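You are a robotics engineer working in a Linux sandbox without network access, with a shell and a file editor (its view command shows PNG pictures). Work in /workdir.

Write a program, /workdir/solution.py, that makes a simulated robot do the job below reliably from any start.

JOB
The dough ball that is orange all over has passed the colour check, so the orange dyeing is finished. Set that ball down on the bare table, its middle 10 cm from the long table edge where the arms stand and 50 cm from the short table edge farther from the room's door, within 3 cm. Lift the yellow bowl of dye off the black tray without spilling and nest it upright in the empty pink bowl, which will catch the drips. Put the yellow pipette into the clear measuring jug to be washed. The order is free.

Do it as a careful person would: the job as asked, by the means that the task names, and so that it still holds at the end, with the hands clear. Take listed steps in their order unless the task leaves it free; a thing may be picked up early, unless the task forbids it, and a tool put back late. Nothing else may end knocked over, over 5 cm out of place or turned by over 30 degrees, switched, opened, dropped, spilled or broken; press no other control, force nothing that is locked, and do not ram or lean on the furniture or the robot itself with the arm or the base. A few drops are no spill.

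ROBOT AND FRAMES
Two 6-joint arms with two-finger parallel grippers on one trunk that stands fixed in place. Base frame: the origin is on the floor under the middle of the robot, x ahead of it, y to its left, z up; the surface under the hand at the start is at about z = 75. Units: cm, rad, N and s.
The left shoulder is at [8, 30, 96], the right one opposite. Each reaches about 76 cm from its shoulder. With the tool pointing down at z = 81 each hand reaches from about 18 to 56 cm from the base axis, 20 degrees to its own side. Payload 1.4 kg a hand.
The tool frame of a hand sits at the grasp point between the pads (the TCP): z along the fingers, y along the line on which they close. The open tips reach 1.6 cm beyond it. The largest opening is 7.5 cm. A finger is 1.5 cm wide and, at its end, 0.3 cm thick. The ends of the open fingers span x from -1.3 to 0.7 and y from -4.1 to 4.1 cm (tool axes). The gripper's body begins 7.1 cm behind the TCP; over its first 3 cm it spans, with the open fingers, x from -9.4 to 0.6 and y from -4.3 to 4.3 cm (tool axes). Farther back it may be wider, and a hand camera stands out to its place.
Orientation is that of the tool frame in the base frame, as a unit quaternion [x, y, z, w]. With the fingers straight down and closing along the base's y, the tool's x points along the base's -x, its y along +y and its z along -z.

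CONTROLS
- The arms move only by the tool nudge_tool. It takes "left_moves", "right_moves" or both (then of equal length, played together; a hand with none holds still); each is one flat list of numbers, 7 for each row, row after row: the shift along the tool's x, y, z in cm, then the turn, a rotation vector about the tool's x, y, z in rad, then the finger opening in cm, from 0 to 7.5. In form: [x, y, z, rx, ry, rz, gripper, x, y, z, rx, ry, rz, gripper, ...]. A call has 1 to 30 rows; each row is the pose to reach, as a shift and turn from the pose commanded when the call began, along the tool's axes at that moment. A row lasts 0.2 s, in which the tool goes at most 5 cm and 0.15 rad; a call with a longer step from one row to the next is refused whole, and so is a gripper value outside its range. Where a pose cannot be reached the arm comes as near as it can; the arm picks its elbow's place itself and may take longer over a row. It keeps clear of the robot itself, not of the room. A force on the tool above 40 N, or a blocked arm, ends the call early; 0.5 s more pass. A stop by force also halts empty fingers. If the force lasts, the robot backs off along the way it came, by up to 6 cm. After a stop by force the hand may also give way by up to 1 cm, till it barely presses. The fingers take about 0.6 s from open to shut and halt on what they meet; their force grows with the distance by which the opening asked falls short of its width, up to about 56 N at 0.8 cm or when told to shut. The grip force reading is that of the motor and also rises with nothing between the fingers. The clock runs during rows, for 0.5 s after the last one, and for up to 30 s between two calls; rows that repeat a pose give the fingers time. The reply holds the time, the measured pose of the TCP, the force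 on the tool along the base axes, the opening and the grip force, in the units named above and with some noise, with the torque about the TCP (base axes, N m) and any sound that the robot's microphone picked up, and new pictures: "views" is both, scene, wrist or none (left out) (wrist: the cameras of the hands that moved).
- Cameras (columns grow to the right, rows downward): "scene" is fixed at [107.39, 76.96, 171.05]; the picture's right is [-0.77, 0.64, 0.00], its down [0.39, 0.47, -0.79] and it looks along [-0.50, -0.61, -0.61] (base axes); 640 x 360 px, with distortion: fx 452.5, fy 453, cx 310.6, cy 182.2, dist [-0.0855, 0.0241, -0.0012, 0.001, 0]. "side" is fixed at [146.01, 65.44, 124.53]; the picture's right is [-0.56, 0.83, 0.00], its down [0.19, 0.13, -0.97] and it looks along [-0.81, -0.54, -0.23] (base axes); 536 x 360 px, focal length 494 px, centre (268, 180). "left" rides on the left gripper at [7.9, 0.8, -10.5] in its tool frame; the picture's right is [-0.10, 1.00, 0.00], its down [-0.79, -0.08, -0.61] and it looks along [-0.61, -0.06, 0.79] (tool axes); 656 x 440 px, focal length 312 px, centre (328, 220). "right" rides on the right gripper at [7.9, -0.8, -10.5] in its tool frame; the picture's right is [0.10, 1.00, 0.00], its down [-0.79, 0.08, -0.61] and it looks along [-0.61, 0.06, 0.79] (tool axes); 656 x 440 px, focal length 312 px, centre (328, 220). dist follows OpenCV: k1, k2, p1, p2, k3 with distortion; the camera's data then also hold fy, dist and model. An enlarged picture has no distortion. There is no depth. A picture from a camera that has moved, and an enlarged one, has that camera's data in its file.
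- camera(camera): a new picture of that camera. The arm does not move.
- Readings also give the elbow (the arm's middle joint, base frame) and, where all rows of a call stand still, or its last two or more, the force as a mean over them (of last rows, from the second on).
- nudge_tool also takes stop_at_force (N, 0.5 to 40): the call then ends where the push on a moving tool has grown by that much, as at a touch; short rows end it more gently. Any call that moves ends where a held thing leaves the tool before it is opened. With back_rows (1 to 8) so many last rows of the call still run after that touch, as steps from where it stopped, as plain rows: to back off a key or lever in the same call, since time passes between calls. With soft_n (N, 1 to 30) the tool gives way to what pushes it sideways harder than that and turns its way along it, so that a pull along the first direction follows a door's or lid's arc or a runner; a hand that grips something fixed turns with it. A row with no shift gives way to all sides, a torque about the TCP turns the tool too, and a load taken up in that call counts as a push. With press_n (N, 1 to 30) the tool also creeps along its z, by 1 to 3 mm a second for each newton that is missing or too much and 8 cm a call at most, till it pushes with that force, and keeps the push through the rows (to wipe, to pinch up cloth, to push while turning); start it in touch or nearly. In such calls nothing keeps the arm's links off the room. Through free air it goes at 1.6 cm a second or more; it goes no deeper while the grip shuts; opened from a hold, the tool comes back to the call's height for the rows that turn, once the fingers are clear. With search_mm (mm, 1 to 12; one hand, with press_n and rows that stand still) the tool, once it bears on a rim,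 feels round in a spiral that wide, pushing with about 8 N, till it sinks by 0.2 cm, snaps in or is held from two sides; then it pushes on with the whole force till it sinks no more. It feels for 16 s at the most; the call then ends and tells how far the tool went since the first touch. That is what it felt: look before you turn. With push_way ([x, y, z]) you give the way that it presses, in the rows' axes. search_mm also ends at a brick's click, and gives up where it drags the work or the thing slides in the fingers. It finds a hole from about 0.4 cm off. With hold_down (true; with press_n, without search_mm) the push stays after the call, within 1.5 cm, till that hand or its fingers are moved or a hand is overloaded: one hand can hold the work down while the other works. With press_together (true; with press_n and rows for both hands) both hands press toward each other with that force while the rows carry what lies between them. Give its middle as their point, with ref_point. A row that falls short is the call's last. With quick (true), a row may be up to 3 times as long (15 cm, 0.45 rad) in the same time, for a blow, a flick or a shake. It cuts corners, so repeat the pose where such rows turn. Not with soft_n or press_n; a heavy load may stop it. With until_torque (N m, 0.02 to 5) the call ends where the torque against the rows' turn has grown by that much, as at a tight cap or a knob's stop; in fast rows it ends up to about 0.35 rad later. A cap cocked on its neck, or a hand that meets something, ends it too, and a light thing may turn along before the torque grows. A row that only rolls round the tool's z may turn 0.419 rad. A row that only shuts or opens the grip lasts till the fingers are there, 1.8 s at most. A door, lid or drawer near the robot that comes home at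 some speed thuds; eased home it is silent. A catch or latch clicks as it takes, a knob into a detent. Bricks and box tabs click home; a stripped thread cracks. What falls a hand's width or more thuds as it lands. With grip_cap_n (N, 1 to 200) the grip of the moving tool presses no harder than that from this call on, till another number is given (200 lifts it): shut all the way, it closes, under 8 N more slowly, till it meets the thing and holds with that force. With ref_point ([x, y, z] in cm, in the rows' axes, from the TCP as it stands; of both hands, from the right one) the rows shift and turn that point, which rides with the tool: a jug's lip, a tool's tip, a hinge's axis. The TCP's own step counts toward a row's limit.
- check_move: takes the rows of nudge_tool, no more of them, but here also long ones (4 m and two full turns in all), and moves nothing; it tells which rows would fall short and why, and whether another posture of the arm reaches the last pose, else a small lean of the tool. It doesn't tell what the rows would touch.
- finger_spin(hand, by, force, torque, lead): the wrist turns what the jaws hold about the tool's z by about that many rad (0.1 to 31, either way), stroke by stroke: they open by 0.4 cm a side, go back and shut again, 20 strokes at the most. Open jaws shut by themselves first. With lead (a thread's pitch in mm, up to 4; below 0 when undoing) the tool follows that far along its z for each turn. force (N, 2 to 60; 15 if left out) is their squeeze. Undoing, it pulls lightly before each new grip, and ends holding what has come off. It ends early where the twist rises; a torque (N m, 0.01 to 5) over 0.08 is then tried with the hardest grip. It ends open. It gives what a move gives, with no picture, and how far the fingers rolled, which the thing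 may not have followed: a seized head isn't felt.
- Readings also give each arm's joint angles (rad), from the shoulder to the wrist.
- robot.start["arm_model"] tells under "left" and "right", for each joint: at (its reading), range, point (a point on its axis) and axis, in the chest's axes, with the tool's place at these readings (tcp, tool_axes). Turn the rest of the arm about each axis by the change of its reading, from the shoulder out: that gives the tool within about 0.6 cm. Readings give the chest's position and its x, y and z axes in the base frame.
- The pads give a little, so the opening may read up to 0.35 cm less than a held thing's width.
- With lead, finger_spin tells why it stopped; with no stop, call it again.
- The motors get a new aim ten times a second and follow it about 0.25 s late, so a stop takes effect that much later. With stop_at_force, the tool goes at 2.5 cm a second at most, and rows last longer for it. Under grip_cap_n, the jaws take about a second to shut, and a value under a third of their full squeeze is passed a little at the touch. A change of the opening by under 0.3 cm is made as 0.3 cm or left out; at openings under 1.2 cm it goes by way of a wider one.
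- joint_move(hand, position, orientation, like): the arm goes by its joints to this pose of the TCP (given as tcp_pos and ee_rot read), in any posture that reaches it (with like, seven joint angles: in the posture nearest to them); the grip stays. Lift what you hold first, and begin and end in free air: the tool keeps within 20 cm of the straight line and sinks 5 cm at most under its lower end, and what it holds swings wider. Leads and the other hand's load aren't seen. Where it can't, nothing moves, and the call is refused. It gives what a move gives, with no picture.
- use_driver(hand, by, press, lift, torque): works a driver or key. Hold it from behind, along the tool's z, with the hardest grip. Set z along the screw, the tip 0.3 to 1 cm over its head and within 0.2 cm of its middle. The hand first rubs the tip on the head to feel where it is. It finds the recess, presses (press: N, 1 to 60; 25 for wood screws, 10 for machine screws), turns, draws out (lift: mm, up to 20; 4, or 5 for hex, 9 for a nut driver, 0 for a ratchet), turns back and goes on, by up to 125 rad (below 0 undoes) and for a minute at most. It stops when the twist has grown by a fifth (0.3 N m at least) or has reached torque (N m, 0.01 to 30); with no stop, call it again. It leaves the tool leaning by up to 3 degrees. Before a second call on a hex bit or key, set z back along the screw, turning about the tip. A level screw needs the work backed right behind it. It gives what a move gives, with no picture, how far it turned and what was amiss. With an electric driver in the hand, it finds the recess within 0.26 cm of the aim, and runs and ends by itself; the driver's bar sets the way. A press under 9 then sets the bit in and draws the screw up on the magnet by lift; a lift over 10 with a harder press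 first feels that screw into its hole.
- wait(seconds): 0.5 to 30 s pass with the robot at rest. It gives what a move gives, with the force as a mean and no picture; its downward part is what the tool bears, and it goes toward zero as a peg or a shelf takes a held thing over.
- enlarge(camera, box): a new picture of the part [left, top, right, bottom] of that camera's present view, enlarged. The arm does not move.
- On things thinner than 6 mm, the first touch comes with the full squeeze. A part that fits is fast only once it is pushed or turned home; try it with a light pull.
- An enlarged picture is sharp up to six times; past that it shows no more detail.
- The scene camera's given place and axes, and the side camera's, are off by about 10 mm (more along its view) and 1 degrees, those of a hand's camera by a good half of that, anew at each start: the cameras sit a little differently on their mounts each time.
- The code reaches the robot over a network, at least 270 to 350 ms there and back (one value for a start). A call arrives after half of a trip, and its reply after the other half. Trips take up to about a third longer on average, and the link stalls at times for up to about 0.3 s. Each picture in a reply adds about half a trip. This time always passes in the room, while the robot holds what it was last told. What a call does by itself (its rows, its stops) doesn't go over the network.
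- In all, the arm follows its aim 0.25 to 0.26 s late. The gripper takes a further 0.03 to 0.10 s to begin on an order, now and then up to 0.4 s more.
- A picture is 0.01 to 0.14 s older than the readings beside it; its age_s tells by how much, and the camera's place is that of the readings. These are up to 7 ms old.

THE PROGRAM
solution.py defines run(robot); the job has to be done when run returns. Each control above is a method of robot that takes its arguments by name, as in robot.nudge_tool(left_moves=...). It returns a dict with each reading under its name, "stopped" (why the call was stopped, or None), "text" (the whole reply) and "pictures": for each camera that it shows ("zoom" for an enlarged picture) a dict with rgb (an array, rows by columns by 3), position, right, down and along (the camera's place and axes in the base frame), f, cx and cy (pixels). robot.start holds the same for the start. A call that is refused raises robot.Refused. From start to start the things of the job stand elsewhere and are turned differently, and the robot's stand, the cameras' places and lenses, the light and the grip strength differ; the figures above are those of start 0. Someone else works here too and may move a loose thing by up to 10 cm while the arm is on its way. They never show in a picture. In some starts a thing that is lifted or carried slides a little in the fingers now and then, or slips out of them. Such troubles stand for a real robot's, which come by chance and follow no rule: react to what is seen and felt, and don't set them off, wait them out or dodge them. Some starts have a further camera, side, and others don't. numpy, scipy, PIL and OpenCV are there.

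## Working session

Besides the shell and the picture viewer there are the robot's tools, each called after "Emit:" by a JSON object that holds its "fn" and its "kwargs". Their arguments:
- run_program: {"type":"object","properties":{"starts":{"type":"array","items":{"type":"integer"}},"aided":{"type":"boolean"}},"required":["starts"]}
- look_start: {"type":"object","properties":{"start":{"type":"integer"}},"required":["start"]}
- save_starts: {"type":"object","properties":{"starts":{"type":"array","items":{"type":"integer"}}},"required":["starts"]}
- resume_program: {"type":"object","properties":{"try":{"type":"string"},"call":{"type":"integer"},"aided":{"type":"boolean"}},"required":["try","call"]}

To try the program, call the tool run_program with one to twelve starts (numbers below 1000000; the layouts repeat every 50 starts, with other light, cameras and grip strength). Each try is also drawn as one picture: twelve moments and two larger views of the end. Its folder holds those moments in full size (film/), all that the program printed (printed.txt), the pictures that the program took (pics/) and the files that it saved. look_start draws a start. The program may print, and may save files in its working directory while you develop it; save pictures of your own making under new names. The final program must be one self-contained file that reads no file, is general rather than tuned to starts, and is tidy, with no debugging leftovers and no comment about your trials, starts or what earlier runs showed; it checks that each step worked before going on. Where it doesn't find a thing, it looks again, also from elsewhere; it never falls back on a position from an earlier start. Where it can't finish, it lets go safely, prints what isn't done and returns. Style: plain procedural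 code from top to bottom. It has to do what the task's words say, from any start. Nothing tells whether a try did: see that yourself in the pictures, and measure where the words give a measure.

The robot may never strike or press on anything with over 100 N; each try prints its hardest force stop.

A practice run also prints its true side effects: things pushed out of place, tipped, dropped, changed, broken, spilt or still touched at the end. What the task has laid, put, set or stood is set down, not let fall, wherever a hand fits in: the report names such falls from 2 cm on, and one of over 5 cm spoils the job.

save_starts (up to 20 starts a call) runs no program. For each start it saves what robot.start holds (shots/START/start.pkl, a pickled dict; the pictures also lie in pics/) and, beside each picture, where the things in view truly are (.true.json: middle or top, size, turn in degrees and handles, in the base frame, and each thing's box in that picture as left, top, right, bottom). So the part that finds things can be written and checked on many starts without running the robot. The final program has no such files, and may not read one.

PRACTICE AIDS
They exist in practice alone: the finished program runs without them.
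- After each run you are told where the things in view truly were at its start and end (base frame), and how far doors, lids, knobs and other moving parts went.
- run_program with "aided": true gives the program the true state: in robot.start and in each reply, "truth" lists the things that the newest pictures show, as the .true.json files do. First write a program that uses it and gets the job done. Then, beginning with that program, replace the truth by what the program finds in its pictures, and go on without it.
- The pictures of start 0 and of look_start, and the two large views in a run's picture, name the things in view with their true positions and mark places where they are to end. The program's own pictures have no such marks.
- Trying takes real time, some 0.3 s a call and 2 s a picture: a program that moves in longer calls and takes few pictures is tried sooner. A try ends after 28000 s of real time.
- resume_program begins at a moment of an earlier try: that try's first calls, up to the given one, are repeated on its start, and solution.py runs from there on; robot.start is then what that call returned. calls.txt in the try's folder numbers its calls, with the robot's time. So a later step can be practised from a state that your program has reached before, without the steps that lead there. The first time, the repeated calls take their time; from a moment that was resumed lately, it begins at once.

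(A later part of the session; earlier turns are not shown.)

```bash
cd /workdir; cat src/40_plan.py src/45_look.py src/90_dev.py
```

```text
# ---------------------------------------------------------------- planning

LEAST_EASE, ENOUGH_EASE = 0.6, 2.0
HOVER, FAR_LOOK, NEAR_LOOK = 7.0, 9.0, 4.2
PIPETTE_OPENING, BOWL_OPENING = 3.0, 3.0
PINCH_DEPTH = 2.2


def obstacles(w, *left_out):
    """All that stands on the table, but for the named things."""
    return cKDTree(np.vstack([w.clutter] + [outline_of(name, thing) for name, thing in w.things.items()
                                            if name not in left_out]))


def table_spots(w, step):
    """A grid over the part of the table that lies before the robot."""
    inward, along = combinations(np.arange(4.0, 24.0, step), np.arange(-36.0, 36.0, step))
    return w.table.corner + inward[:, None] * w.table.inward + (along - dot(w.table.corner, w.table.along))[:, None] * w.table.along


def options(**columns):
    return SimpleNamespace(**columns)


def ball_grasps(arm, middle):
    swerve, tilt = combinations(np.arange(-60, 61, 10), np.arange(10, 51, 5))
    frame = tool_frame(heading_to(arm.hand, middle) + swerve, tilt)
    return options(tcp=middle - frame @ [-0.3, 0.0, 0.3], frame=frame, opening=WIDE,
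                   cost=0.012 * tilt + 0.003 * abs(swerve))


def bowl_grasps(arm, middle):
    """Pinches of the near rim, the fingers along the wall and the middle of their pads square on it."""
    swerve, extra, lean, roll = combinations(np.arange(-90, 91, 15), [0, 4, 8, 12], np.arange(-40, 41, 10), [-90, 90])
    heading = heading_to(arm.hand, middle) + swerve
    frame = tool_frame(heading, BOWL_SLOPE + extra, roll) @ turn([0, 1, 0], lean)
    rim = middle + BOWL_HEIGHT * UP - (BOWL_RIM - 0.1) * level(heading)
    pads = rim + PINCH_DEPTH / 2 * tool_frame(heading, BOWL_SLOPE)[..., 2]
    return options(tcp=pads - frame @ [-0.3, 0.0, 1.6 - PINCH_DEPTH / 2], frame=frame, opening=BOWL_OPENING,
                   cost=0.05 * extra + 0.012 * abs(lean) + 0.001 * abs(swerve))


def dipped(frame, angle):
    """The tool's axes, tipped so that the far side of the bowl in its pinch goes down by this angle."""
    return turn(unit(np.cross(UP, frame[2, 1] * frame[:, 1])), angle) @ frame


def levelled(arm):
    """The tool's axes, nearest to its present ones, with which the held bowl is upright."""
    frame = tool_pose(arm)[1]
    return righting(frame @ arm.held.up) @ frame


def stem_poses(hand, point, heading, tilt, lean):
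    """Fingertips on the table astride the stem, tilted along it toward the heading and leaning across it."""
    frame = turn(UP, heading) @ turn([1, 0, 0], lean) @ tool_frame(180, -tilt)
    tips = placed(hand_outline(hand, 0.8)[:6], np.zeros((len(frame), 3)), frame)
    return at_height(point - frame @ [-0.4, 0.0, 1.2], -tips[..., 2].min(axis=1)), frame


def carrying_grasps(arm, pipette):
    """Grasps of the pipette's stem near its balance point."""
    flip, tilt, lean = combinations([0, 180], np.arange(-50, 31, 5), [-10, -5, 0, 5, 10])
    tcp, frame = stem_poses(arm.hand, pipette.middle, pipette.heading + flip, tilt, lean)
    return options(tcp=tcp, frame=frame, opening=PIPETTE_OPENING, cost=(tilt / 45) ** 2 + 0.05 * abs(lean))


def hanging_grasps(arm, middle, heading, tilt, lean):
    """Grasps near the pipette's thin end, from which the bulb hangs down once the hand is tilted."""
    tcp, frame = stem_poses(arm.hand, middle - 3.6 * level(heading), heading, tilt, lean)
    return options(tcp=tcp, frame=frame, opening=PIPETTE_OPENING, cost=0.04 * (35 - tilt) + 0.05 * abs(lean))


def way_back(frame):
    """The direction in which the hand comes to a thing and leaves it."""
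    return unit(UP - frame[..., 2])


def grasp_ease(arm, grasps, things):
    """The ease of each grasp and of the ways to and from it; a grasp like a failed one counts less."""
    poses = [(grasps.tcp + way, grasps.frame) for way in (0.0, HOVER * UP, FAR_LOOK * way_back(grasps.frame))]
    ease = np.minimum(ease_of(arm, poses, grasps.opening, things), ENOUGH_EASE)
    for tcp, frame in arm.failed:
        ease -= 0.4 * ((apart(grasps.tcp, tcp) < 2.0) & (angle_between(frame, grasps.frame) < 12))
    return ease


def plan_transfer(w, arm, name, grasps, places, things):
    """The best pair of a grasp and a place for this arm, or None if no pair will do."""
    thing, spin = w.things[name], turn(UP, places.turn)
    take, plan = grasp_ease(arm, grasps, things), None
    for i in np.argsort(grasps.cost - take):
        if take[i] < LEAST_EASE or plan and take[i] - grasps.cost[i] - places.cost.min() < plan.score + 0.1:
            continue
        puts = options(tcp=places.middle + spin @ (grasps.tcp[i] - thing.middle), frame=spin @ grasps.frame[i],
                       opening=grasps.opening)
        ease = np.minimum(grasp_ease(arm, puts, things), take[i])
        score = ease - grasps.cost[i] - places.cost
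        j = np.argmax(np.where(ease < LEAST_EASE, -np.inf, score))
        if ease[j] >= LEAST_EASE and (plan is None or score[j] > plan.score):
            plan = SimpleNamespace(arm=arm, thing=thing, tcp=grasps.tcp[i], frame=grasps.frame[i], score=score[j],
                                   opening=grasps.opening, place=places.middle[j], turn=places.turn[j])
    return plan


def round_places(middles, cost=0.0):
    """Places for a round thing, which may be set down turned any way."""
    middles = np.atleast_2d(middles)
    index, angle = combinations(np.arange(len(middles)), np.arange(-90, 91, 15))
    index = index.astype(int)
    return options(middle=middles[index], turn=angle, cost=np.resize(cost, len(middles))[index] + 0.002 * abs(angle))


def plan_ball(w):
    """Straight to the ball's place if an arm reaches both with ease, else to a free spot nearer to that place."""
    ball, things = w.things["ball"], obstacles(w, "ball")
    goal = at_height(w.target, 0.93 * BALL_RADIUS)
    spots = at_height(table_spots(w, 3.0), 0.93 * BALL_RADIUS)
    spots = spots[(gap_to(things, at_height(spots, 1.0)[:, None]) > 3.9) & (inside_edge(w, spots) > 6)]
    spots = spots[apart(spots, goal) < apart(ball.middle, goal) - 8]
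    cost = np.maximum(0.04 * np.max([apart(spots, arm_base(hand)) for hand in SIDE], axis=0) - 1.0, 1.0)
    best = np.argsort(cost)[:12]
    places = round_places(np.vstack([goal, spots[best]]), np.append(0.0, cost[best]))
    return best_of(plan_transfer(w, arm, "ball", ball_grasps(arm, ball.middle), places, things) for arm in w.arms)


def plan_bowl(w):
    places = round_places(w.things["pink"].middle + NESTED_RISE * UP)
    things = obstacles(w, "yellow", "pink")
    return best_of(plan_transfer(w, arm, "yellow", bowl_grasps(arm, w.things["yellow"].middle), places, things)
                   for arm in w.arms)


def plan_nesting(w, arm):
    """The turn of the hand, as near as may be to its present one, with which the held bowl goes into the pink one."""
    angle = np.arange(-120, 121, 5.0)
    frame = turn(UP, angle) @ levelled(arm)
    tcp = at_height(w.things["pink"].middle, NESTED_RISE) - frame @ arm.held.middle
    ease = grasp_ease(arm, options(tcp=tcp, frame=frame, opening=BOWL_OPENING), obstacles(w, "pink"))
    return frame[np.argmax(ease - 0.004 * abs(angle))] if ease.max() > 0.3 else None


def plan_insertion(w, arm, end, axis):
    """How to stand a held pipette in the jug, given its lower end and its axis in tool axes."""
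    jug, things = w.things["jug"].middle, obstacles(w, "pipette")
    swerve, tilt, ahead, short = combinations(np.arange(-20, 21, 10), np.arange(25, 76, 5), np.arange(-4, 3.1), [0, 0.7, 1.4, 2.5])
    heading = heading_to(arm.hand, jug) + swerve
    frame = tool_frame(heading, tilt)
    low = at_height(jug + ahead[:, None] * level(heading), 0.6 + short)
    tcp = low - frame @ end
    ease = ease_of(arm, [(tcp, frame)], 2.4, things)
    wall = np.minimum(JUG_RIM - apart(low - PIPETTE_LENGTH * frame @ axis, jug), JUG_FOOT - abs(ahead)) - 0.6
    ease = np.minimum(ease, wall)
    score = np.minimum(ease, 1.8) - 0.3 * short - 0.002 * abs(swerve) + 0.5 * (frame @ axis)[:, 2]
    for i in np.argsort(-score)[:60]:
        frames = tool_frame(heading[i], tilt[i] + np.arange(0, 46, 5))
        above = at_height(jug + min(ahead[i], 0) / 2 * level(heading[i]), JUG_HEIGHT + 2.5) - frames @ end
        for k in np.flatnonzero((reach_margin(arm, above, frames) > 0.5) & (ease[i] > LEAST_EASE)):
            way = [np.array(part) for part in zip(*path(arm, (above[k], frames[k]), (tcp[i], frame[i]), 12.0))]
            if room(arm, *way, 2.4, things).min() > ease[i] - 0.3 and reach_margin(arm, *way).min() > 0:
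                return SimpleNamespace(above=(above[k], frames[k]), inside=(tcp[i], frame[i]), score=score[i])
    return None


def plan_washing(w, arm):
    """A grasp of the pipette with which this arm can stand it in the jug."""
    pipette = w.things["pipette"]
    tilt, lean = combinations([25, 30, 35], [-10, -5, 0, 5, 10])
    grasps = hanging_grasps(arm, pipette.middle, np.full(len(tilt), pipette.heading), tilt, lean)
    ease = grasp_ease(arm, grasps, obstacles(w, "pipette"))
    i = np.argmax(np.where(ease < 1.0, -np.inf, ease - grasps.cost))
    axis = level(pipette.heading)
    end = (pipette.middle + PIPETTE_LENGTH / 2 * axis - grasps.tcp[i]) @ grasps.frame[i]
    if ease[i] < 1.0 or plan_insertion(w, arm, end, axis @ grasps.frame[i]) is None:
        return None
    return SimpleNamespace(arm=arm, thing=pipette, tcp=grasps.tcp[i], frame=grasps.frame[i],
                           opening=grasps.opening, end=end, axis=axis @ grasps.frame[i])


def plan_relaying(w, washer):
    """How to lay the pipette where the washing arm can take it the right way."""
    pipette, things = w.things["pipette"], obstacles(w, "pipette")
    spots = table_spots(w, 2.0)
    index, heading = combinations(np.arange(len(spots)), np.arange(0, 360, 10))
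    middle = at_height(spots[index.astype(int)], pipette.middle[2] - TABLE_Z)
    body = middle[:, None] + np.linspace(-0.5, 0.5, 9)[:, None] * PIPETTE_LENGTH * level(heading)[:, None]
    free = np.minimum(gap_to(things, body) - 1.0, inside_edge(w, body).min(axis=1))
    middle, heading, free = middle[free > 1.2], heading[free > 1.2], free[free > 1.2]
    ease = grasp_ease(washer, hanging_grasps(washer, middle, heading, np.full(len(heading), 25.0), 0 * heading), things)
    cost = 0.02 * apart(middle, pipette.middle) - 0.5 * np.minimum(free, 3.0) - ease
    good = [i for i in np.argsort(cost) if ease[i] > 1.5][:150]
    if not good:
        return None
    places = options(middle=middle[good], turn=wrapped(heading[good] - pipette.heading), cost=cost[good])
    return best_of(plan_transfer(w, arm, "pipette", carrying_grasps(arm, pipette), places, things) for arm in w.arms)


# ---------------------------------------------------------------- looking around

NAMES = ("jug", "yellow", "pink", "ball", "pipette")
VANTAGES = {"left": [(10, 27, 25, 8), (-30, 32, 27, 10), (-22, 44, 25, 15), (5, 42, 25, 15)],
            "right": [(0, 27, 27, 8), (35, 32, 27, 10), (25, 44, 25, 15), (-5, 42, 25, 15),
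                      (-45, 42, 25, 15), (-35, 28, 25, 10)]}
NEAR, AFAR = 14.0, 34.0


def survey(w):
    """Look over the table with both hands, calibrate on it, and find its edges and all that is on it."""
    views = []
    for arm in w.arms:
        rise(arm, 9.0, 10.0)
    for swerve in (0, -10):
        for arm in w.arms:
            for heading, *rest in VANTAGES[arm.hand]:
                move(arm, *lookout(arm.hand, heading + swerve, *rest), 14.0)
                views.append(look(arm))
            move(arm, *resting_pose(arm), 14.0)
            own = [view for view in views if view.arm is arm]
            calibrate_mount(arm, own)
            calibrate_colours(arm, own)
        views = [developed(view) for view in views]
        for reach in (10.0, 1.5):
            calibrate_joints(w.arms, views, reach)
        w.table = find_table(views)
        for name in NAMES:
            thing = find_jug(views) if name == "jug" else best_of([find(w, view, name) for view in views])
            if thing:
                w.things[name] = thing
        if w.table and len(w.things) == len(NAMES):
            break
    if w.table:
        w.target = w.table.corner + FROM_LONG_EDGE * w.table.inward + FROM_SHORT_EDGE * w.table.along
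        w.clutter = find_clutter(w, views)


def see(w, arm, name, view=None):
    """Note where the named thing shows, and whatever else has been moved; tell whether that thing shows."""
    view = view or look(arm)
    for holder in w.arms:
        if holder.held:
            tcp, frame = tool_pose(holder)
            view.hidden |= grown(filled(view, project(view, tcp + holder.held.outline @ frame.T)), 8)
    shows = False
    for other in NAMES:
        thing = find(w, view, other) if other == name or other in w.things else None
        if thing and (other == name or thing.score > 0.6 and 2.5 < apart(thing.middle, w.things[other].middle) < 13):
            w.things[other] = thing
            shows |= other == name
    return shows


def by_nearness(w, point):
    return sorted(w.arms, key=lambda arm: apart(point, arm_base(arm.hand)))


def other_arm(w, arm):
    return next(other for other in w.arms if other is not arm)


def make_way(w, arm):
    """Get the other arm out of this one's way."""
    park(other_arm(w, arm), obstacles(w))


def face(w, arm, point, standoff):
    """Bring a hand's camera to bear on a point, the hand about this far short of it."""
    distance = apart(point, arm_base(arm.hand))
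    out = np.clip(distance - standoff, 24.0, 48.0)
    extra = np.clip(distance - out - NEAR, 0.0, 25.0)
    pose = lookout(arm.hand, heading_to(arm.hand, point), out, 21 + 0.25 * extra, 12 + 0.6 * extra)
    if not arm.held:
        arm.opening = WIDE
    travel(arm, *pose, obstacles(w), 10.0 if arm.held else 14.0)


def watch(w, busy, name):
    """Look at a thing with the arm that is not busy with it, from a safe distance."""
    arm = other_arm(w, busy)
    face(w, arm, w.things[name].middle, AFAR)
    return see(w, arm, name)


def look_for(w, name):
    """Look for a thing where it last was, with either hand, and then all over the table."""
    for arm in by_nearness(w, w.things[name].middle) if name in w.things else []:
        make_way(w, arm)
        face(w, arm, w.things[name].middle, NEAR)
        if see(w, arm, name):
            return True
    for arm in w.arms:
        make_way(w, arm)
        arm.opening = WIDE
        for vantage in VANTAGES[arm.hand]:
            travel(arm, *lookout(arm.hand, *vantage), obstacles(w))
            if see(w, arm, name):
                return True
    return False


# ---------------------------------------------------------------- development wrapper
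import pickle, sys, time, traceback
SPY = None
class Spy:
    def __init__(s, robot):
        s.r = robot; s.start = robot.start; s.Refused = robot.Refused; s.n = 0; s.keep = []; s.log = open('log.txt', 'w'); s.t = {}; s.w = None
        pickle.dump(dict(robot.start), open('start.pkl', 'wb')); s.note(robot.start)
    def say(s, *a):
        s.log.write(' '.join(str(np.round(x, 2)) if isinstance(x, (np.ndarray, float)) else str(x) for x in a) + '\n'); s.log.flush()
    def note(s, r):
        for t in r.get('truth', []):
            n = t['name']; c = np.array(t['centre'], float)
            if n == 'plastic bowl': n = 'yellow' if t['size'][0] > 11.75 else 'pink'
            if n not in ('yellow', 'pink', 'all-orange dough ball', 'yellow pipette', 'measuring jug') or c[1] > 55: continue
            if n not in s.t or np.linalg.norm(s.t[n] - c) > 0.25: s.say('      TRUE', n, c, t.get('yaw'), t.get('tilt') or ''); s.t[n] = c
    def __getattr__(s, name):
        def call(**kw):
            chain = '>'.join(f.name for f in traceback.extract_stack()[:-1] if f.filename.endswith('solution.py') and f.name not in ('run', 'send', 'follow', 'g', 'guarded', 'carry_out', '<listcomp>', 'look', 'spied_follow'))
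            r = getattr(s.r, name)(**kw); s.n += 1
            hand = 'left' if 'left_moves' in kw or kw.get('camera') == 'left' else 'right'
            if name == 'nudge_tool':
                rows = np.reshape(kw[hand + '_moves'], (-1, 7)); P, R = read_pose(r, hand); q, D = joints_of(hand, P, R)
                extra = [l for l in r['text'].split('\n') if not l.startswith(('time', 'left_', 'right_', 'chest', 'left joints', 'right joints', 'stopped'))]
                s.say(s.n, r['time'], hand[0], chain, len(rows), P.round(1), 'D%.1f' % D, 't%.0f' % np.degrees(np.arccos(-R[2, 2])), 'r%.0f' % q[5], 'F', np.round(r[hand + '_force']).astype(int), 'gap', r[hand + '_finger_gap'], r[hand + '_grasp_force'], r['stopped'] or '', extra or '')
            else: s.say(s.n, r.get('time'), name, kw.get('camera'), chain)
            s.note(r)
            if r.get('pictures'):
                arm = [a for a in s.w.arms if a.hand == hand][0]
                s.keep.append(dict({k: v for k, v in r.items() if k != 'pictures'}, n=s.n, chain=chain, play=arm.play.copy(), things={k: (v.middle, v.heading) for k, v in s.w.things.items()}, held=arm.held and vars(arm.held).copy(), pictures={c: {k: v for k, v in p.items() if k != 'rgb'} for c, p in r['pictures'].items()}))
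            return r
        return call
_run, _follow = run, follow
def spied_follow(arm, poses, touching=False):
    _follow(arm, poses, touching); P, R = tool_pose(arm)
    if np.linalg.norm(P - poses[-1][0]) > 0.35 or touching: SPY.say('         miss', (P - poses[-1][0]).round(1), '%.1f' % angle_between(R, poses[-1][1]), 'sag', arm.sag[:3].round(1))
follow = spied_follow
_settle = settle
def settle(arm, tcp, frame, *a):
    _settle(arm, tcp, frame, *a); P, R = tool_pose(arm); SPY.say('         settled', (P - tcp).round(2), '%.1f' % angle_between(R, frame), 'at', P)
def _brief(p):
    if not isinstance(p, SimpleNamespace): return p if not isinstance(p, np.ndarray) else 'frame'
    return ' '.join('%s=%s' % (k, v.hand if k == 'arm' else np.round(v, 2)) for k, v in vars(p).items() if k in ('arm', 'tcp', 'score', 'place', 'turn', 'middle', 'cover', 'fill') or k == 'heading' and v)
def _spy_on(name):
    f = globals()[name]
    def g(*a, **k):
        if name == 'survey': SPY.w = a[0]
        w = SPY.w; t = time.process_time(); before = dict(w.things); p = f(*a, **k)
        if name == 'survey':
            SPY.say('   SURVEY %.0fs' % (time.process_time() - t), w.table and w.target, *[x.error.round(1) for x in w.arms])
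            pickle.dump(([(x.mount, x.error, x.balance, x.shift) for x in w.arms], w.table, w.clutter), open('survey.pkl', 'wb'))
        elif name == 'see': SPY.say('   SEE', a[2], p) if not p else None
        elif name == 'look_past_bowl': SPY.say('   HELD', a[1].held.middle, 'foot', tool_pose(a[1])[0] + tool_pose(a[1])[1] @ a[1].held.middle, 'tilt', np.degrees(tool_pose(a[1])[1] @ a[1].held.up)[:2])
        else: SPY.say('   ' + name.upper(), _brief(p))
        if name in ('survey', 'see', 'bowl_done'):
            for n, v in w.things.items():
                if before.get(n) is not v: SPY.say('   SEEN' if name != 'see' or n == a[2] else '   MOVED', n, _brief(v))
        return p
    globals()[name] = g
for _n in ('plan_ball', 'plan_bowl', 'plan_washing', 'plan_relaying', 'plan_insertion', 'plan_nesting', 'survey', 'see', 'in_jug', 'look_past_bowl', 'pipette_done', 'ball_done', 'bowl_done'): _spy_on(_n)
STEPS = [(a, b, globals()[c.__name__]) for a, b, c in STEPS]
def run(robot):
    global SPY
    np.set_printoptions(suppress=True); SPY = Spy(robot)
    try: _run(SPY)
    finally: pickle.dump(SPY.keep, open('log.pkl', 'wb'))
```

```bash
cd /workdir; cat src/30a.py; cat tools/bowl.py tools/summ.py tools/pic.py tools/build.sh; ls runs | tail -40
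```

```text
# ---------------------------------------------------------------- the hand cameras

FINGERTIPS = np.array([[0.6, -3.9, 1.55], [0.6, 3.9, 1.55]])
JOINT_ERRORS = np.array([0.8, 0.8, 0.8, 4.0, 4.0, 4.0])
JOINT_DRIFTS = np.array([0.1, 0.15, 0.15, 0.15, 0.15, 0.15])
SHIFT = 0.2
WOOD = np.array([1.58, 1.0, 0.65])


def view_of(arm, picture):
    """A picture of this hand's camera, with the arm's joints and the camera's place in tool axes."""
    start = arm.robot.start["pictures"][arm.hand]
    tcp, frame = read_pose(arm.robot.start, arm.hand)
    axes = Rotation.from_matrix(np.column_stack([start["right"], start["down"], start["along"]])).as_matrix()
    view = SimpleNamespace(arm=arm, joints=read_joints(arm) + arm.play, gap=finger_gap(arm),
                           eye=(start["position"] - tcp) @ frame, eye_axes=frame.T @ axes,
                           f=picture["f"], centre=np.array([picture["cx"], picture["cy"]]) - 0.5,
                           rgb=cv2.GaussianBlur(picture["rgb"].astype(np.float32) / 255, (0, 0), 0.8))
    return developed(view)


def developed(view):
    """Apply the arm's calibration to a view: its pose, its colours and the part that the hand hides."""
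    aimed(view)
    rgb = view.rgb * view.arm.balance.astype(np.float32)
    only_red_clipped = (view.rgb[..., 0] > 0.97) & (view.rgb[..., 1] < 0.95)
    overlit_wood = only_red_clipped & (abs(rgb[..., 2] - 0.7 * rgb[..., 1]) < 0.1 * rgb[..., 1])
    rgb[overlit_wood, 0] = np.maximum(rgb[overlit_wood, 0], 1.47 * rgb[overlit_wood, 1])
    view.hsv = cv2.cvtColor(rgb, cv2.COLOR_RGB2HSV)
    outline = project(view, view.tcp + hand_outline(view.arm.hand, view.gap)[:FINGER_POINTS + 22] @ view.frame.T)
    fingers = outline[:FINGER_POINTS].reshape(-1, 2, 3, 2)
    hand = np.any([filled(view, part) for part in (fingers[:, 0], fingers[:, 1], outline[FINGER_POINTS:])], axis=0)
    view.hidden = grown(hand, 5) | grown(grown(hand, 16) & (view.hsv[..., 1] < 0.5) & (view.hsv[..., 2] < 0.3), 1)
    return view


def aimed(view, drift=0.0):
    view.tcp, view.frame = true_pose(view.arm, view.joints + drift)
    view.position = view.tcp + view.frame @ (view.eye + view.arm.mount)
    view.axes = view.frame @ view.eye_axes
    return view


def look(arm):
    return view_of(arm, arm.robot.camera(camera=arm.hand)["pictures"][arm.hand])


def project(view, points):
    local = (points - view.position) @ view.axes
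    return view.centre + view.f * local[..., :2] / np.maximum(local[..., 2:], 1e-3)


def rays(view, pixels):
    flat = (pixels - view.centre) / view.f
    return unit(np.concatenate([flat, np.ones_like(flat[..., :1])], axis=-1) @ view.axes.T)


def on_plane(view, pixels, height):
    """Where the rays through these pixels come down to this height above the table."""
    along = rays(view, pixels)
    return view.position + along * (TABLE_Z + height - view.position[2]) / np.minimum(along[..., 2:], -1e-3)


def sample(view, image, points):
    """The image's values where these points show; NaN outside the picture."""
    pixels = project(view, points).astype(np.float32).reshape(-1, points.shape[-2], 2)
    values = cv2.remap(image.astype(np.float32), pixels, None, cv2.INTER_LINEAR, borderValue=np.nan)
    return values.reshape(points.shape[:-1])


def plan_grid(step, height):
    """Points that cover the room before the robot, as a map with rows along x."""
    x, y = np.meshgrid(np.arange(28, 88, step), np.arange(-90, 62, step), indexing="ij")
    return np.stack([x, y, np.full(x.shape, TABLE_Z + height)], axis=-1)


def disc(radius):
    return cv2.getStructuringElement(cv2.MORPH_ELLIPSE, (2 * int(radius) + 1,) * 2)


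def grown(mask, radius):
    return cv2.dilate(mask.astype(np.uint8), disc(radius)) > 0


def shrunk(mask, radius):
    return ~grown(~mask, radius)


def filled(view, pixels):
    """The mask of these pixels' convex hull."""
    hull = cv2.convexHull(np.round(np.clip(pixels, -5000, 5000)).reshape(-1, 2).astype(np.int32))
    return cv2.fillConvexPoly(np.zeros(view.rgb.shape[:2], np.uint8), hull, 1) > 0


def blobs(mask, least):
    """The mask's connected parts of at least this many pixels, the largest first."""
    _, labels, stats, _ = cv2.connectedComponentsWithStats(mask.astype(np.uint8))
    return [labels == i for i in np.argsort(-stats[:, cv2.CC_STAT_AREA]) if i and stats[i, cv2.CC_STAT_AREA] >= least]


def coloured(view, hues, saturations, least_value):
    hue, saturation, value = np.moveaxis(view.hsv, -1, 0)
    return (((hue - hues[0]) % 360 < hues[1] - hues[0]) & (saturation > saturations[0])
            & (saturation <= saturations[1]) & (value > least_value))


def wooden(view):
    return coloured(view, (8, 34), (0.3, 0.82), 0.12)


def calibrate_colours(arm, views):
    """Balance the camera's colours so that the table's wood looks the same in every light."""
    wood = np.vstack([view.rgb[wooden(view) & (view.rgb[..., 0] < 0.95)] for view in views])
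    if len(wood) > 10000:
        arm.balance = WOOD / np.median(wood / wood[:, 1:2], axis=0)


def calibrate_mount(arm, views):
    """Find where the camera really sits, from the open fingers: they alone are dark in every view."""
    value = np.max([view.hsv[..., 2] for view in views], axis=0)
    fingers = blobs(grown(shrunk(value < 0.5 * np.median(value[:220]), 1), 1), 5000)
    if not fingers:
        return
    rows, columns = np.nonzero(np.any(fingers, axis=0))
    view, tips = views[0], []
    for half in (columns < view.centre[0], columns > view.centre[0]):
        top = half & (rows <= rows[half].min() + 2)
        tips.append([columns[top].mean(), rows[top].mean()])

    def miss(mount):
        local = (FINGERTIPS - view.eye - mount) @ view.eye_axes
        return (view.centre + view.f * local[:, :2] / local[:, 2:] - tips).ravel()

    fit = least_squares(miss, np.zeros(3))
    if np.abs(fit.fun).max() < 6 and np.linalg.norm(fit.x) < 3:
        arm.mount = fit.x


def table_marks(view):
    """The table's grain and scratches, seen as from above: their places, pixels and descriptors."""
    grid = plan_grid(0.1, 0.0)
    near = apart(grid, view.position) < 2.0 * (view.position[2] - TABLE_Z)
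    wood = shrunk(grown(near & (sample(view, wooden(view), grid) > 0.5), 3), 5).astype(np.float32)
    grey = wood * np.log(np.nan_to_num(sample(view, view.rgb[..., 1], grid)) + 0.04)
    detail = wood * (grey - cv2.GaussianBlur(grey, (0, 0), 7) / (cv2.GaussianBlur(wood, (0, 0), 7) + 1e-4))
    detail = np.clip(128 + 35 * detail / np.sqrt(cv2.GaussianBlur(detail ** 2, (0, 0), 12) + 1e-4), 0, 255).astype(np.uint8)
    sift = cv2.SIFT_create(2500, contrastThreshold=0.03)
    upright = {mark.pt: cv2.KeyPoint(*mark.pt, max(mark.size, 5), 0)
               for mark in sift.detect(detail, shrunk(wood > 0, 4).astype(np.uint8))}
    marks, descriptors = sift.compute(detail, list(upright.values()))
    places = grid[0, 0] + 0.1 * np.array([(mark.pt[1], mark.pt[0], 0) for mark in marks]).reshape(-1, 3)
    return SimpleNamespace(view=view, places=places, pixels=project(view, places), descriptors=descriptors)


def common_marks(a, b, reach):
    """The pixels at which two views show the same marks on the table, if these seem no farther apart than reach."""
    if min(len(a.places), len(b.places)) < 15:
        return None
    near = (cdist(a.places, b.places) < reach).astype(np.uint8)
    pairs = [(two[0].queryIdx, two[0].trainIdx) for two in cv2.BFMatcher().knnMatch(a.descriptors, b.descriptors, 2, near)
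             if len(two) == 2 and two[0].distance < min(0.85 * two[1].distance, 330)]
    if len(pairs) < 15:
        return None
    i, j = np.transpose(pairs)
    agree = np.flatnonzero(cv2.findHomography(a.places[i, :2], b.places[j, :2], cv2.RANSAC, 0.15)[1])
    agree = agree[::len(agree) // 120 + 1]
    return (a.view, b.view, a.pixels[i[agree]], b.pixels[j[agree]]) if len(agree) >= 15 else None


def mark_misses(links):
    """By how many pixels the views disagree on their common marks, the large misses damped."""
    miss = np.concatenate([np.zeros(0)] + [(project(b, on_plane(a, in_a, 0.0)) - in_b).ravel()
                                           for a, b, in_a, in_b in links])
    return miss / (1 + miss ** 2) ** 0.25


def calibrate_joints(arms, views, reach):
    """Find how far each joint lies from its reading, so that all views agree on the table's top."""
    marks = [table_marks(view) for view in views]
    links = list(filter(None, (common_marks(a, b, reach) for k, a in enumerate(marks) for b in marks[:k])))

    def misses(x):
        errors, drifts = x[:9 * len(arms)].reshape(-1, 9), x[9 * len(arms):].reshape(-1, 6)
        for arm, error in zip(arms, errors):
            start = read_pose(arm.robot.start, arm.hand)
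            arm.error = error[:6] * JOINT_ERRORS
            arm.shift = start[0] - pose_of(arm.hand, joints_of(arm.hand, *start)[0] + arm.error)[0] + SHIFT * error[6:]
        for view, drift in zip(views, drifts):
            aimed(view, drift * JOINT_DRIFTS)
        return np.concatenate([x, mark_misses(links)])

    misses(least_squares(misses, np.zeros(9 * len(arms) + 6 * len(views)), max_nfev=25).x)
    return links


def mosaic(views, images, step, height):
    """The median of what the views show of each point of a map at this height; NaN where none does."""
    grid = plan_grid(step, height)
    layers = np.sort([np.where(apart(grid, view.position) < 1.6 * (view.position[2] - TABLE_Z),
                               sample(view, np.where(view.hidden, np.nan, image), grid), np.nan)
                      for view, image in zip(views, images)], axis=0)
    return grid, np.take_along_axis(layers, np.isfinite(layers).sum(axis=0, keepdims=True) // 2 % len(views), axis=0)[0]


def find_table(views):
    """The table's corner at the robot's right, away from the door, and the directions of its edges."""
    grid, redness = mosaic(views, [view.rgb[..., 0] - view.rgb[..., 2] for view in views], 0.2, 0.0)
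    step = np.nan_to_num(redness[4:] - redness[:-4]).clip(0, 0.3)
    x, y = grid[2:-2][step > 0.1][:, :2].T
    slopes, bins = np.arange(-0.2, 0.2, 0.002), np.arange(28, 70, 0.2) + 0.1
    votes = np.array([np.convolve(np.histogram(x - slope * y, bins, weights=step[step > 0.1])[0], [1, 2, 1], "same")
                      for slope in slopes])
    i, j = np.unravel_index(np.argmax(votes), votes.shape)
    along = unit(np.array([slopes[i], 1.0, 0.0]))
    inward, origin = np.cross(along, UP), np.array([bins[j] + 0.1, 0.0, TABLE_Z])

    way = np.arange(-90, 0, 0.1)
    strip = origin + way[:, None, None] * along + np.arange(1.5, 12, 0.5)[:, None] * inward
    wood = np.nansum([sample(view, np.where(view.hidden, np.nan, wooden(view) - 0.5), strip) for view in views], axis=(0, 2))
    k = np.argmin(np.cumsum(wood.clip(-5, 5)))
    if votes[i, j] < 100 or k < 20 or wood[k - 20:k].mean() > -2 or wood[k:k + 20].mean() < 2:
        return None
    return SimpleNamespace(corner=origin + (way[k] + 0.05) * along, inward=inward, along=along)
import sys,re,glob,numpy as np
np.set_printoptions(precision=1,suppress=True,linewidth=200)
def vec(s): return np.array([float(x) for x in s.split()])
for d in sorted(x for a in sys.argv[1:] for x in glob.glob('/workdir/runs/%s*'%a)):
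    on=False; T={}; out=[]; name=''
    for l in open(d+'/log.txt'):
        if 'PLAN_BOWL' in l: on=True
        m=re.match(r'\s+TRUE (yellow|pink) \[(.*?)\] (\S+) ?(\S*)',l)
        if m:
            c=vec(m[2]); old=T.get(m[1]); T[m[1]]=(c,float(m[3]))
            if on and old is not None:
                dy=(float(m[3])-old[1]+180)%360-180; dd=np.linalg.norm((c-old[0])[:2])
                out.append('%s(%s%s z%.1f%s)'%(m[1][0].upper(),'%.1f'%dd if dd<3 else '-',' y%+.0f'%dy if abs(dy)>3 else '',c[2],' t'+m[4] if m[4] else ''))
        m=re.match(r'\d+ \S+ l \S*?(\w+)>(\w+) \d+ .* t(\d+) r(\S+) F.* gap (\S+) (\S+)',l)
        if m and on and 'handle_bowl' in l:
            k={'grip':'G%s'%m[5] if float(m[6])>5 else None,'lift_bowl':'lift t%s r%s'%(m[3],m[4]),'nest_bowl':{'travel':'tr','move':'dn','set_fingers':'soft%s/%s'%(m[5],m[6])}.get(m[2]),'back_off':{'set_fingers':'open','move':'back'}.get(m[2]),'rise':'up'}.get(m[1])
            if k: out.append('|'+k)
    print(d.split('/')[-1][:3]+'_'+d.split('start')[1],' '.join(out))
import sys,re,glob,numpy as np
np.set_printoptions(precision=1,suppress=True,linewidth=200)
def vec(s): return np.array([float(x) for x in s.split()])
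NM={'all-orange dough ball':'ball','yellow pipette':'pipette','measuring jug':'jug'}
for d in sorted(glob.glob('/workdir/runs/%s_*'%sys.argv[1])):
    T={};T0={};errs={};out=[];sett=[];tilt=0;calls=0;fmax=0
    for l in open(d+'/log.txt'):
        m=re.match(r'\s+TRUE (.*?) \[(.*?)\] (\S+) ?(\S*)',l)
        if m:
            n=NM.get(m[1],m[1]); T[n]=vec(m[2]); T0.setdefault(n,T[n])
            if n=='jug': T[n]=T[n]-1.5*np.array([np.cos(np.radians(float(m[3]))),np.sin(np.radians(float(m[3]))),0])
            if n=='yellow' and m[4]: tilt=max(tilt,float(m[4]))
        m=re.match(r'\s+(SEEN|MOVED) (\w+) middle=\[(.*?)\]',l)
        if m and m[2] in T: errs.setdefault(m[2],[]).append(np.linalg.norm((vec(m[3])-T[m[2]])[:2]))
        if m and m[1]=='MOVED': out.append('MOVED '+m[2])
        m=re.match(r'\s+SURVEY (\S+) \[(.*?)\]',l)
        if m and 'ball' in T0: out.append('target%s'%(vec(m[2])-T0['ball']-[-13,-42,0])[:2])
        m=re.match(r'\s+settled \[(.*?)\]',l)
        if m: sett.append(np.linalg.norm(vec(m[1])))
        m=re.match(r'\s+SEE (\w+) False',l)
        if m and not last.endswith('handle_bowl>look_past_bowl\n'): out.append('no-'+m[1])
        m=re.match(r'\s+PLAN_(\w+) (.*)',l)
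        if m and m[1] in('BALL','BOWL','RELAYING','WASHING') : out.append(m[1][:4].lower()+':'+(m[2][4]+(re.search(r'score=(\S+)',m[2])[1] if 'score' in m[2] else '') if m[2].startswith('arm') else '-'))
        if m and m[1] in('NESTING','INSERTION') and m[2].strip()=='None': out.append('NO-'+m[1])
        if 'IN_JUG False' in l: out.append('not-in-jug')
        if 'stopped' in l: out.append('STOP(%s)'%l.split()[3].replace('handle_',''))
        if 'out of reach' in l: out.append('REACH')
        if 'grip>back_off>set_f' in l: out.append('MISSED')
        if re.match(r'\d',l): last=l
    print(d.split('/')[-1],' '.join(out),'| err',' '.join('%s%.1f'%(k[:3],max(v)) for k,v in errs.items()),'| settle %.2f'%max(sett+[0]),'tilt',tilt,'pink moved',(T['pink']-T0['pink'])[:2] if T else '','yz',T['yellow'][2] if T else '')
import sys; sys.path.insert(0,'/workdir/tools')
import lib
from mont import mont
# usage: pic.py out cols scale run:n ...
ims=[];labs=[]
for a in sys.argv[4:]:
    run,ns=a.split(':'); P=lib.runpics(run)
    for n in ns.split(','):
        r,c,p,f=[x for x in P if x[0]['n']==int(n)][0]; ims.append(f); labs.append(run+':'+n+' '+r['chain'][-30:])
mont(ims,sys.argv[1],int(sys.argv[2]),float(sys.argv[3]),labs)
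#!/bin/sh
cd /workdir/src
PARTS="00_head.py 10_kin.py 20_move.py 30a.py 30b.py 40_plan.py 45_look.py 50_job.py"
[ "$1" = dev ] && PARTS="$PARTS 90_dev.py"
python3 - $PARTS <<'PY'
import sys
open('/workdir/solution.py','w').write('\n\n\n'.join(open(f).read().strip('\n') for f in sys.argv[1:])+'\n')
PY
python3 -m py_compile ../solution.py && wc -l ../solution.py
012_start26
012_start34
012_start7
013_start14
013_start15
013_start17
013_start18
013_start19
013_start22
013_start25
013_start30
013_start34
013_start5
013_start6
013_start7
014_start6
015_start18
015_start20
015_start21
015_start23
015_start24
015_start25
015_start27
015_start28
015_start29
015_start34
015_start6
015_start7
016_start18
016_start21
016_start22
016_start31
016_start32
016_start33
016_start34
016_start35
016_start36
016_start37
016_start38
016_start7
```

```bash
cd /workdir; cat src/30b.py; cat tools/rp.py tools/moves.py tools/sub.py
```

```text
# ---------------------------------------------------------------- finding things

DIRECTIONS = level(np.arange(0, 360, 2.0))[:, :2]


def new_thing(middle, heading=0.0, up=UP, **more):
    """A thing's place: the middle of the ball or the pipette, the foot's middle of a vessel."""
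    return SimpleNamespace(middle=middle, heading=heading, up=up, **more)


def ring(middle, radius, height):
    return middle + radius * level(np.arange(0, 360, 35 / radius)) + height * UP


def outline_of(name, thing):
    """Points on a thing's surface."""
    if name == "ball":
        return np.vstack([ring(thing.middle, BALL_RADIUS * np.cos(a), 0.95 * BALL_RADIUS * np.sin(a))
                          for a in np.linspace(-1.4, 1.4, 11)])
    if name == "pipette":
        return thing.middle + np.linspace(-0.5, 0.5, 25)[:, None] * PIPETTE_LENGTH * level(thing.heading)
    if name == "jug":
        wall = [ring(thing.middle, JUG_FOOT + s * (JUG_RIM - JUG_FOOT), s * JUG_HEIGHT) for s in np.linspace(0, 1, 16)]
        return np.vstack(wall + [ring(thing.middle, JUG_RIM + 1.2, JUG_HEIGHT - 0.3)])
    rim = BOWL_RIM if name == "yellow" else PINK_RIM
    return thing.middle + np.vstack([ring(0.0, share * rim, height) for height, share in BOWL_PROFILE]) @ righting(thing.up)


def colour_mask(view, name):
    """Where the view shows the colours of the ball or of a bowl, but not their dim reflections."""
    hue, saturation, value = np.moveaxis(view.hsv, -1, 0)
    chroma = saturation * value
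    if name == "ball":
        return coloured(view, (20, 46), (0.55, 1.1), 0.0) & (chroma > 0.13) & ((hue - 22) / 10 + (saturation - 0.62) / 0.25 > 0.9)
    if name == "yellow":
        wall = coloured(view, (37, 65), (0.42, 1.1), 0.0) & (chroma > 0.13)
        wall &= chroma > 0.33 * np.percentile(np.append(chroma[wall], 0.0), 90)
        dye, overlit = coloured(view, (-5, 20), (0.8, 1.1), 0.25), coloured(view, (50, 68), (0.25, 1.1), 0.95)
        return wall | dye | overlit
    return coloured(view, (-50, 7), (0.14, 0.7), 0.25)


def border_of(blob, hidden):
    """The blob's outer edge, where neither the picture's frame nor something nearer cuts it off."""
    edge = np.vstack(cv2.findContours(blob.astype(np.uint8), cv2.RETR_EXTERNAL, cv2.CHAIN_APPROX_NONE)[0])[:, 0]
    edge = edge[shrunk(np.pad(~hidden[1:-1, 1:-1], 1), 3)[edge[:, 1], edge[:, 0]]]
    return edge[::len(edge) // 150 + 1].astype(float)


def cleaned(mask, hidden):
    return shrunk(grown(grown(shrunk(mask, 1), 1), 2), 2) & ~hidden


def fit_round(view, name, mask, hidden, guess, spread):
    """Fit the ball's or a bowl's silhouette to the mask near a guess; spread is (sideways, up, tilt)."""
    pixels_per_cm = view.f / np.linalg.norm(guess - view.position)
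    shape = outline_of(name, new_thing(np.zeros(3)))
    expected = filled(view, project(view, guess + shape))
    parts = [part for part in blobs(mask, 40) if np.sum(expected & part) > 0.3 * min(part.sum(), expected.sum())]
    parts = [part for part in parts if part.sum() > 0.1 * parts[0].sum()]
    border = border_of(np.any(parts, axis=0), hidden) if parts else []
    if len(border) < 25:
        return None
    scale = np.array([spread[0], spread[0], spread[1], np.radians(spread[2]), np.radians(spread[2]), 0.0,
                      0.05 if name == "ball" else 0.01])

    def outline(x):
        return guess + (x * scale)[:3] + Rotation.from_rotvec((x * scale)[3:6]).apply(shape * (1 + (x * scale)[6]))

    def beyond(x):
        return border @ DIRECTIONS.T - (project(view, outline(x)) @ DIRECTIONS.T).max(axis=0)

    def misses(x, slack):
        miss = beyond(x).max(axis=1) / (slack * pixels_per_cm)
        return np.concatenate([x, np.where(miss > 0, 8, -5) * np.sqrt(np.log1p(miss ** 2) / len(miss))])

    x = np.zeros(7)
    for slack in (0.6, 0.25, 0.12):
        x = least_squares(misses, x + 0.01, args=(slack,), max_nfev=15).x
    close = np.abs(beyond(x).max(axis=1)) < max(2.0, 0.2 * pixels_per_cm)
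    silhouette = filled(view, project(view, outline(x)))
    cover = len(set(beyond(x)[close].argmax(axis=1) // 10)) / 18
    fill = np.sum(mask & silhouette) / (np.sum(silhouette & ~hidden) + 1)
    if name == "ball" and np.mean(mask[grown(silhouette, 0.8 * pixels_per_cm) & ~silhouette]) > 0.3:
        return None
    return new_thing(guess + (x * scale)[:3], up=Rotation.from_rotvec((x * scale)[3:6]).apply(UP),
                     cover=cover, fill=fill, score=cover * fill)


def find_round(view, name, hidden, height):
    """The ball or bowl, at about this height, whose silhouette its colours fill best."""
    mask, rise = cleaned(colour_mask(view, name), hidden), 0.0 if name == "ball" else BOWL_HEIGHT / 2
    guesses = [on_plane(view, np.mean(np.nonzero(blob), axis=1)[::-1], height + rise) - rise * UP
               for blob in blobs(mask, 150)[:4]]
    found = [fit_round(view, name, mask, hidden, guess, (8.0, 0.25, 0.5)) for guess in guesses
             if apart(guess, view.position) < 2.0 * (view.position[2] - TABLE_Z)]
    return best_of(thing for thing in found if thing and thing.cover > 0.4 and thing.fill > 0.55)


def best_of(candidates):
    return max(filter(None, candidates), key=lambda candidate: candidate.score, default=None)


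def find_pipette(view, hidden, last=None):
    """The lying pipette: its outline is slid over each thin yellow streak, both ways round."""
    hue, saturation, value = np.moveaxis(view.hsv, -1, 0)
    yellow = np.clip((hue - 33) / 5, -1, 1)
    yellow[(hue > 66) | (saturation < 0.35) | (value < 0.15)] = -1
    yellow[hidden] = 0
    s, across = combinations(np.linspace(-0.49, 0.49, 50) * PIPETTE_LENGTH, np.arange(-1.2, 1.3, 0.15))
    radius = np.interp(s, [-7.4, -3.0, 3.0, 3.9, 7.0, 7.4], [0.12, 0.32, 0.36, 0.62, 0.62, 0.3])
    body, beside = abs(across) <= radius, abs(across) > 1.1
    s, across, body = s[body | beside], across[body | beside], body[body | beside]

    def best_near(middle, heading, shifts, slides, turns):
        shift, slide, swing = combinations(shifts, slides, turns)
        ahead, aside = level(heading + swing), level(heading + swing + 90)
        middles = middle + shift[:, None] * ahead + slide[:, None] * aside
        points = middles[:, None] + s[:, None] * ahead[:, None] + across[:, None] * aside[:, None]
        seen = np.nan_to_num(sample(view, yellow, points + 0.025 * s[:, None] * UP))
        score = (seen[:, body].sum(axis=1) - 3 * seen[:, ~body].clip(0, 1).sum(axis=1)) / body.sum()
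        if last:
            score -= 0.01 * apart(middles, last.middle).clip(0, 2) + 0.02 * (abs(wrapped(heading + swing - last.heading)) > 90)
        i = np.argmax(score)
        return new_thing(middles[i], wrapped(heading + swing[i]), score=score[i], shown=np.mean(seen[i, body] != 0))

    found = []
    for blob in blobs(grown(shrunk(yellow > 0, 1), 3), 200)[:6]:
        points = on_plane(view, np.argwhere(blob & (yellow > 0))[:, ::-1], RESTING_HEIGHT["pipette"])
        middle = points.mean(axis=0)
        if apart(middle, view.position) > 2.0 * (view.position[2] - TABLE_Z):
            continue
        heading = bearing(np.linalg.svd(points - middle, full_matrices=False)[2][0])
        for way in (heading, heading + 180):
            fit = best_near(middle, way, np.arange(-7, 7.1, 0.5), [-0.2, 0, 0.2], [-3, 0, 3])
            found.append(best_near(fit.middle, fit.heading, np.arange(-1, 1.1, 0.2), np.arange(-0.3, 0.31, 0.06), np.arange(-3, 3.1, 0.6)))
    return best_of(fit for fit in found if fit.score > 0.25 and fit.score > 0.5 * fit.shown)


def jug_scores(view, middles):
    """How well the milky outline of a jug at each of these places stands out against the wood."""
    milky = coloured(view, (0, 361), (-1, 0.36), 0.25).astype(np.float32)
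    wood = coloured(view, (8, 34), (0.46, 0.85), 0.12).astype(np.float32)
    flare, above = (JUG_RIM - JUG_FOOT) / JUG_HEIGHT, view.position[2] - TABLE_Z
    half = np.degrees(np.arccos(np.clip((JUG_FOOT + flare * above) / apart(middles, view.position), 0, 1)))
    round_foot = np.concatenate([-np.ones(12), np.linspace(-1, 1, 20), np.ones(12)])
    height = np.concatenate([np.linspace(10, 0.5, 12), np.zeros(20), np.linspace(0.5, 10, 12)])
    outward = level(bearing(view.position - middles)[:, None] + half[:, None] * round_foot)
    wall = middles[:, None] + (JUG_FOOT + flare * height)[:, None] * outward + height[:, None] * UP

    def seen(image, margin):
        return np.nan_to_num(sample(view, cv2.GaussianBlur(image * ~view.hidden, (0, 0), 1.5), wall + margin * outward))

    score = seen(milky, -0.4) * seen(wood, 0.4) - 0.5 * seen(wood, -0.8) - seen(wood, -2.5)
    return score.mean(axis=1) * (half > 30)


def find_jug(views):
    middles = plan_grid(0.6, 0.0).reshape(-1, 3)
    middles = middles[np.min([apart(middles, view.position) for view in views], axis=0) < 58]
    for _ in range(2):
        scores = np.array([jug_scores(view, middles) for view in views])
        i = np.argmax(scores.sum(axis=0))
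        jug = new_thing(middles[i], score=scores[:, i].max())
        middles = middles[i] + 0.1 * np.transpose(combinations(np.arange(-6, 7), np.arange(-6, 7), [0]))
    return jug if jug.score > 0.3 else None


def in_jug(view, jug):
    """Whether a long yellow streak shows inside the jug's silhouette."""
    inside = filled(view, project(view, np.vstack([ring(jug.middle, JUG_FOOT, 0), ring(jug.middle, JUG_RIM, JUG_HEIGHT)])))
    streaks = blobs(grown(inside & ~view.hidden & shrunk(coloured(view, (30, 70), (0.2, 1.1), 0.15), 1), 4), 100)
    sides = [sorted(cv2.minAreaRect(np.argwhere(streak).astype(np.float32))[1]) for streak in streaks]
    cm = np.linalg.norm(view.position - jug.middle - JUG_HEIGHT / 2 * UP) / view.f
    return any(length * cm > 4.0 and length > 2.5 * width for width, length in sides)


def in_pink(view, bowl):
    """Whether a pink wall shows below this bowl's rim, in place of its own."""
    pink = new_thing(at_height(bowl.middle, 0.0))
    rims = np.vstack([ring(pink.middle, PINK_RIM, BOWL_HEIGHT), ring(bowl.middle, BOWL_RIM, BOWL_HEIGHT)])
    wall = filled(view, project(view, outline_of("pink", pink))) & ~filled(view, project(view, rims)) & ~view.hidden
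    return wall.sum() > 200 and colour_mask(view, "pink")[wall].mean() > 0.3 + colour_mask(view, "yellow")[wall].mean()


def track(view, name, hidden, guess, spread):
    """The ball or bowl close to where it is expected, even if much of it is hidden; or None."""
    thing = fit_round(view, name, cleaned(colour_mask(view, name), hidden), hidden, guess, spread)
    return thing if thing and thing.cover > 0.2 and thing.fill > 0.25 else None


def find(w, view, name):
    """A thing that stands or lies on the table or the tray, as this view shows it; or None."""
    hidden, last = view.hidden, w.things.get(name)
    if name == "jug":
        return find_jug([view])
    if name != "yellow" and "yellow" in w.things:
        hidden = hidden | grown(filled(view, project(view, outline_of("yellow", w.things["yellow"]))), 6)
    if name == "pipette":
        if "jug" in w.things:
            hidden = hidden | filled(view, project(view, outline_of("jug", w.things["jug"])))
        thing = find_pipette(view, hidden, last)
    else:
        thing = best_of([find_round(view, name, hidden, RESTING_HEIGHT[name]),
                         last and track(view, name, hidden, last.middle, (0.5, 0.2, 0.5))])
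    return thing if thing and min(apart(thing.middle, arm_base(hand)) for hand in SIDE) < 80 and abs(thing.middle[1]) < 62 else None


def inside_edge(w, points):
    return dot(points - w.table.corner, w.table.inward)


def find_clutter(w, views):
    """Points on everything else: the tray's rim, what no view sees past, and crumbs on the table."""
    step, dark, foreign, shade = 0.4, [], [], []
    for view in views:
        wood, value = wooden(view), view.hsv[..., 2]
        named = np.any([grown(filled(view, project(view, outline_of(name, thing))), 14 if name == "pipette" else 6)
                        for name, thing in w.things.items()], axis=0)
        black = value < 0.5 * np.percentile(value[wood], 70) if wood.any() else ~wood
        dark.append(black & (view.hsv[..., 1] < 0.55))
        foreign.append(np.where(named | view.hidden, np.nan, grown(shrunk(~wood & ~black, 3), 4)))
        shade.append(np.where(named, np.nan, value / (cv2.morphologyEx(value, cv2.MORPH_CLOSE, disc(9)) + 1e-3)))

    def on_table(points):
        return (inside_edge(w, points) > 1.5) & (dot(points - w.table.corner, w.table.along) > 1.5)

    grid, share = mosaic(views, dark, step, TRAY_HEIGHT - 1.0)
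    tray = np.zeros(share.shape, np.uint8)
    for blob in blobs(grown(shrunk(on_table(grid) & (share > 0.5), 1), 1), 500)[:1]:
        cv2.fillConvexPoly(tray, cv2.convexHull(cv2.findNonZero(blob.astype(np.uint8))), 1)
    top = np.interp(step * cv2.distanceTransform(tray, cv2.DIST_L2, 5), [0, step, 1.2, 2.2, TRAY_BORDER],
                    [0, TRAY_HEIGHT - 0.7, TRAY_HEIGHT, TRAY_HEIGHT, 0])
    for height in (1.8, 2.6, 3.4, 4.2):
        seen = np.array([sample(view, mask, at_height(grid, height)) for view, mask in zip(views, foreign)])
        solid = on_table(grid) & ~(seen < 0.5).any(axis=0) & ((seen > 0.5).sum(axis=0) > 1)
        top[solid] = np.maximum(top[solid], height)
    walls = [at_height(grid[(top > height) & ~shrunk(top > height, 1)], height) for height in (1.0, 2.0, 3.0, 4.0)]

    fine, light = mosaic(views, shade, step / 2, 0.3)
    bare = on_table(fine) & ~grown(cv2.resize(tray, light.shape[::-1]) > 0, 8)
    crumbs = at_height(fine[grown(bare & (light < 0.74), 1)], 0.6)
    return np.vstack([at_height(grid[top > 0], top[top > 0]), crumbs, *walls])
# replay of pictures of full runs (009+)
import sys; sys.path.insert(0,'/workdir/tools')
import dev
from dev import *
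exec(compile(open('/workdir/src/45_look.py').read(),'45_look','exec'),dev.__dict__)
exec(compile(open('/workdir/src/50_job.py').read(),'50_job','exec'),dev.__dict__)
from dev import *
def world(run):
    w=load(run); A,w.table,w.clutter=pickle.load(open(f'/workdir/runs/{run}/survey.pkl','rb'))
    for a,x in zip(w.arms,A): a.mount,a.error,a.balance,a.shift=x
    w.target=w.table.corner+FROM_LONG_EDGE*w.table.inward+FROM_SHORT_EDGE*w.table.along
    return w
def at(w,n):
    k=[i for i,x in enumerate(w.pics) if x[0]['n']==n][0]; v=mkview(w,k); r=w.pics[k][0]
    w.things={a:new_thing(*b) for a,b in r['things'].items()}
    for a in w.arms: a.held=None
    if r['held']: v.arm.held=SimpleNamespace(**r['held'])
    v.n=n
    return v
import sys,re,glob,numpy as np
def vec(s): return np.array([float(x) for x in s.split()])
for d in sorted(x for a in sys.argv[1:] for x in glob.glob('/workdir/runs/%s*'%a)):
    T={}; last=''; gap={'l':7.5,'r':7.5}
    for l in open(d+'/log.txt'):
        m=re.match(r'(\d+) \S+ ([lr]) (\S+) .* gap (\S+)',l)
        if m: last=m[1]+' '+m[3]
        m=re.match(r'\s+TRUE (.*?) \[(.*?)\] (\S+)',l)
        if m:
            c=vec(m[2]); o=T.get(m[1]); T[m[1]]=c
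            if o is not None and np.linalg.norm((c-o)[:2])>2 and abs(c[2]-o[2])<0.35 and not re.search('set_down|stand_in|nest',last): print(d.split('/')[-1],last,m[1],o,c)
def sub(f,a,b):
    f='/workdir/src/'+f; s=open(f).read(); assert s.count(a)==1,(f,a,s.count(a)); open(f,'w').write(s.replace(a,b))
```

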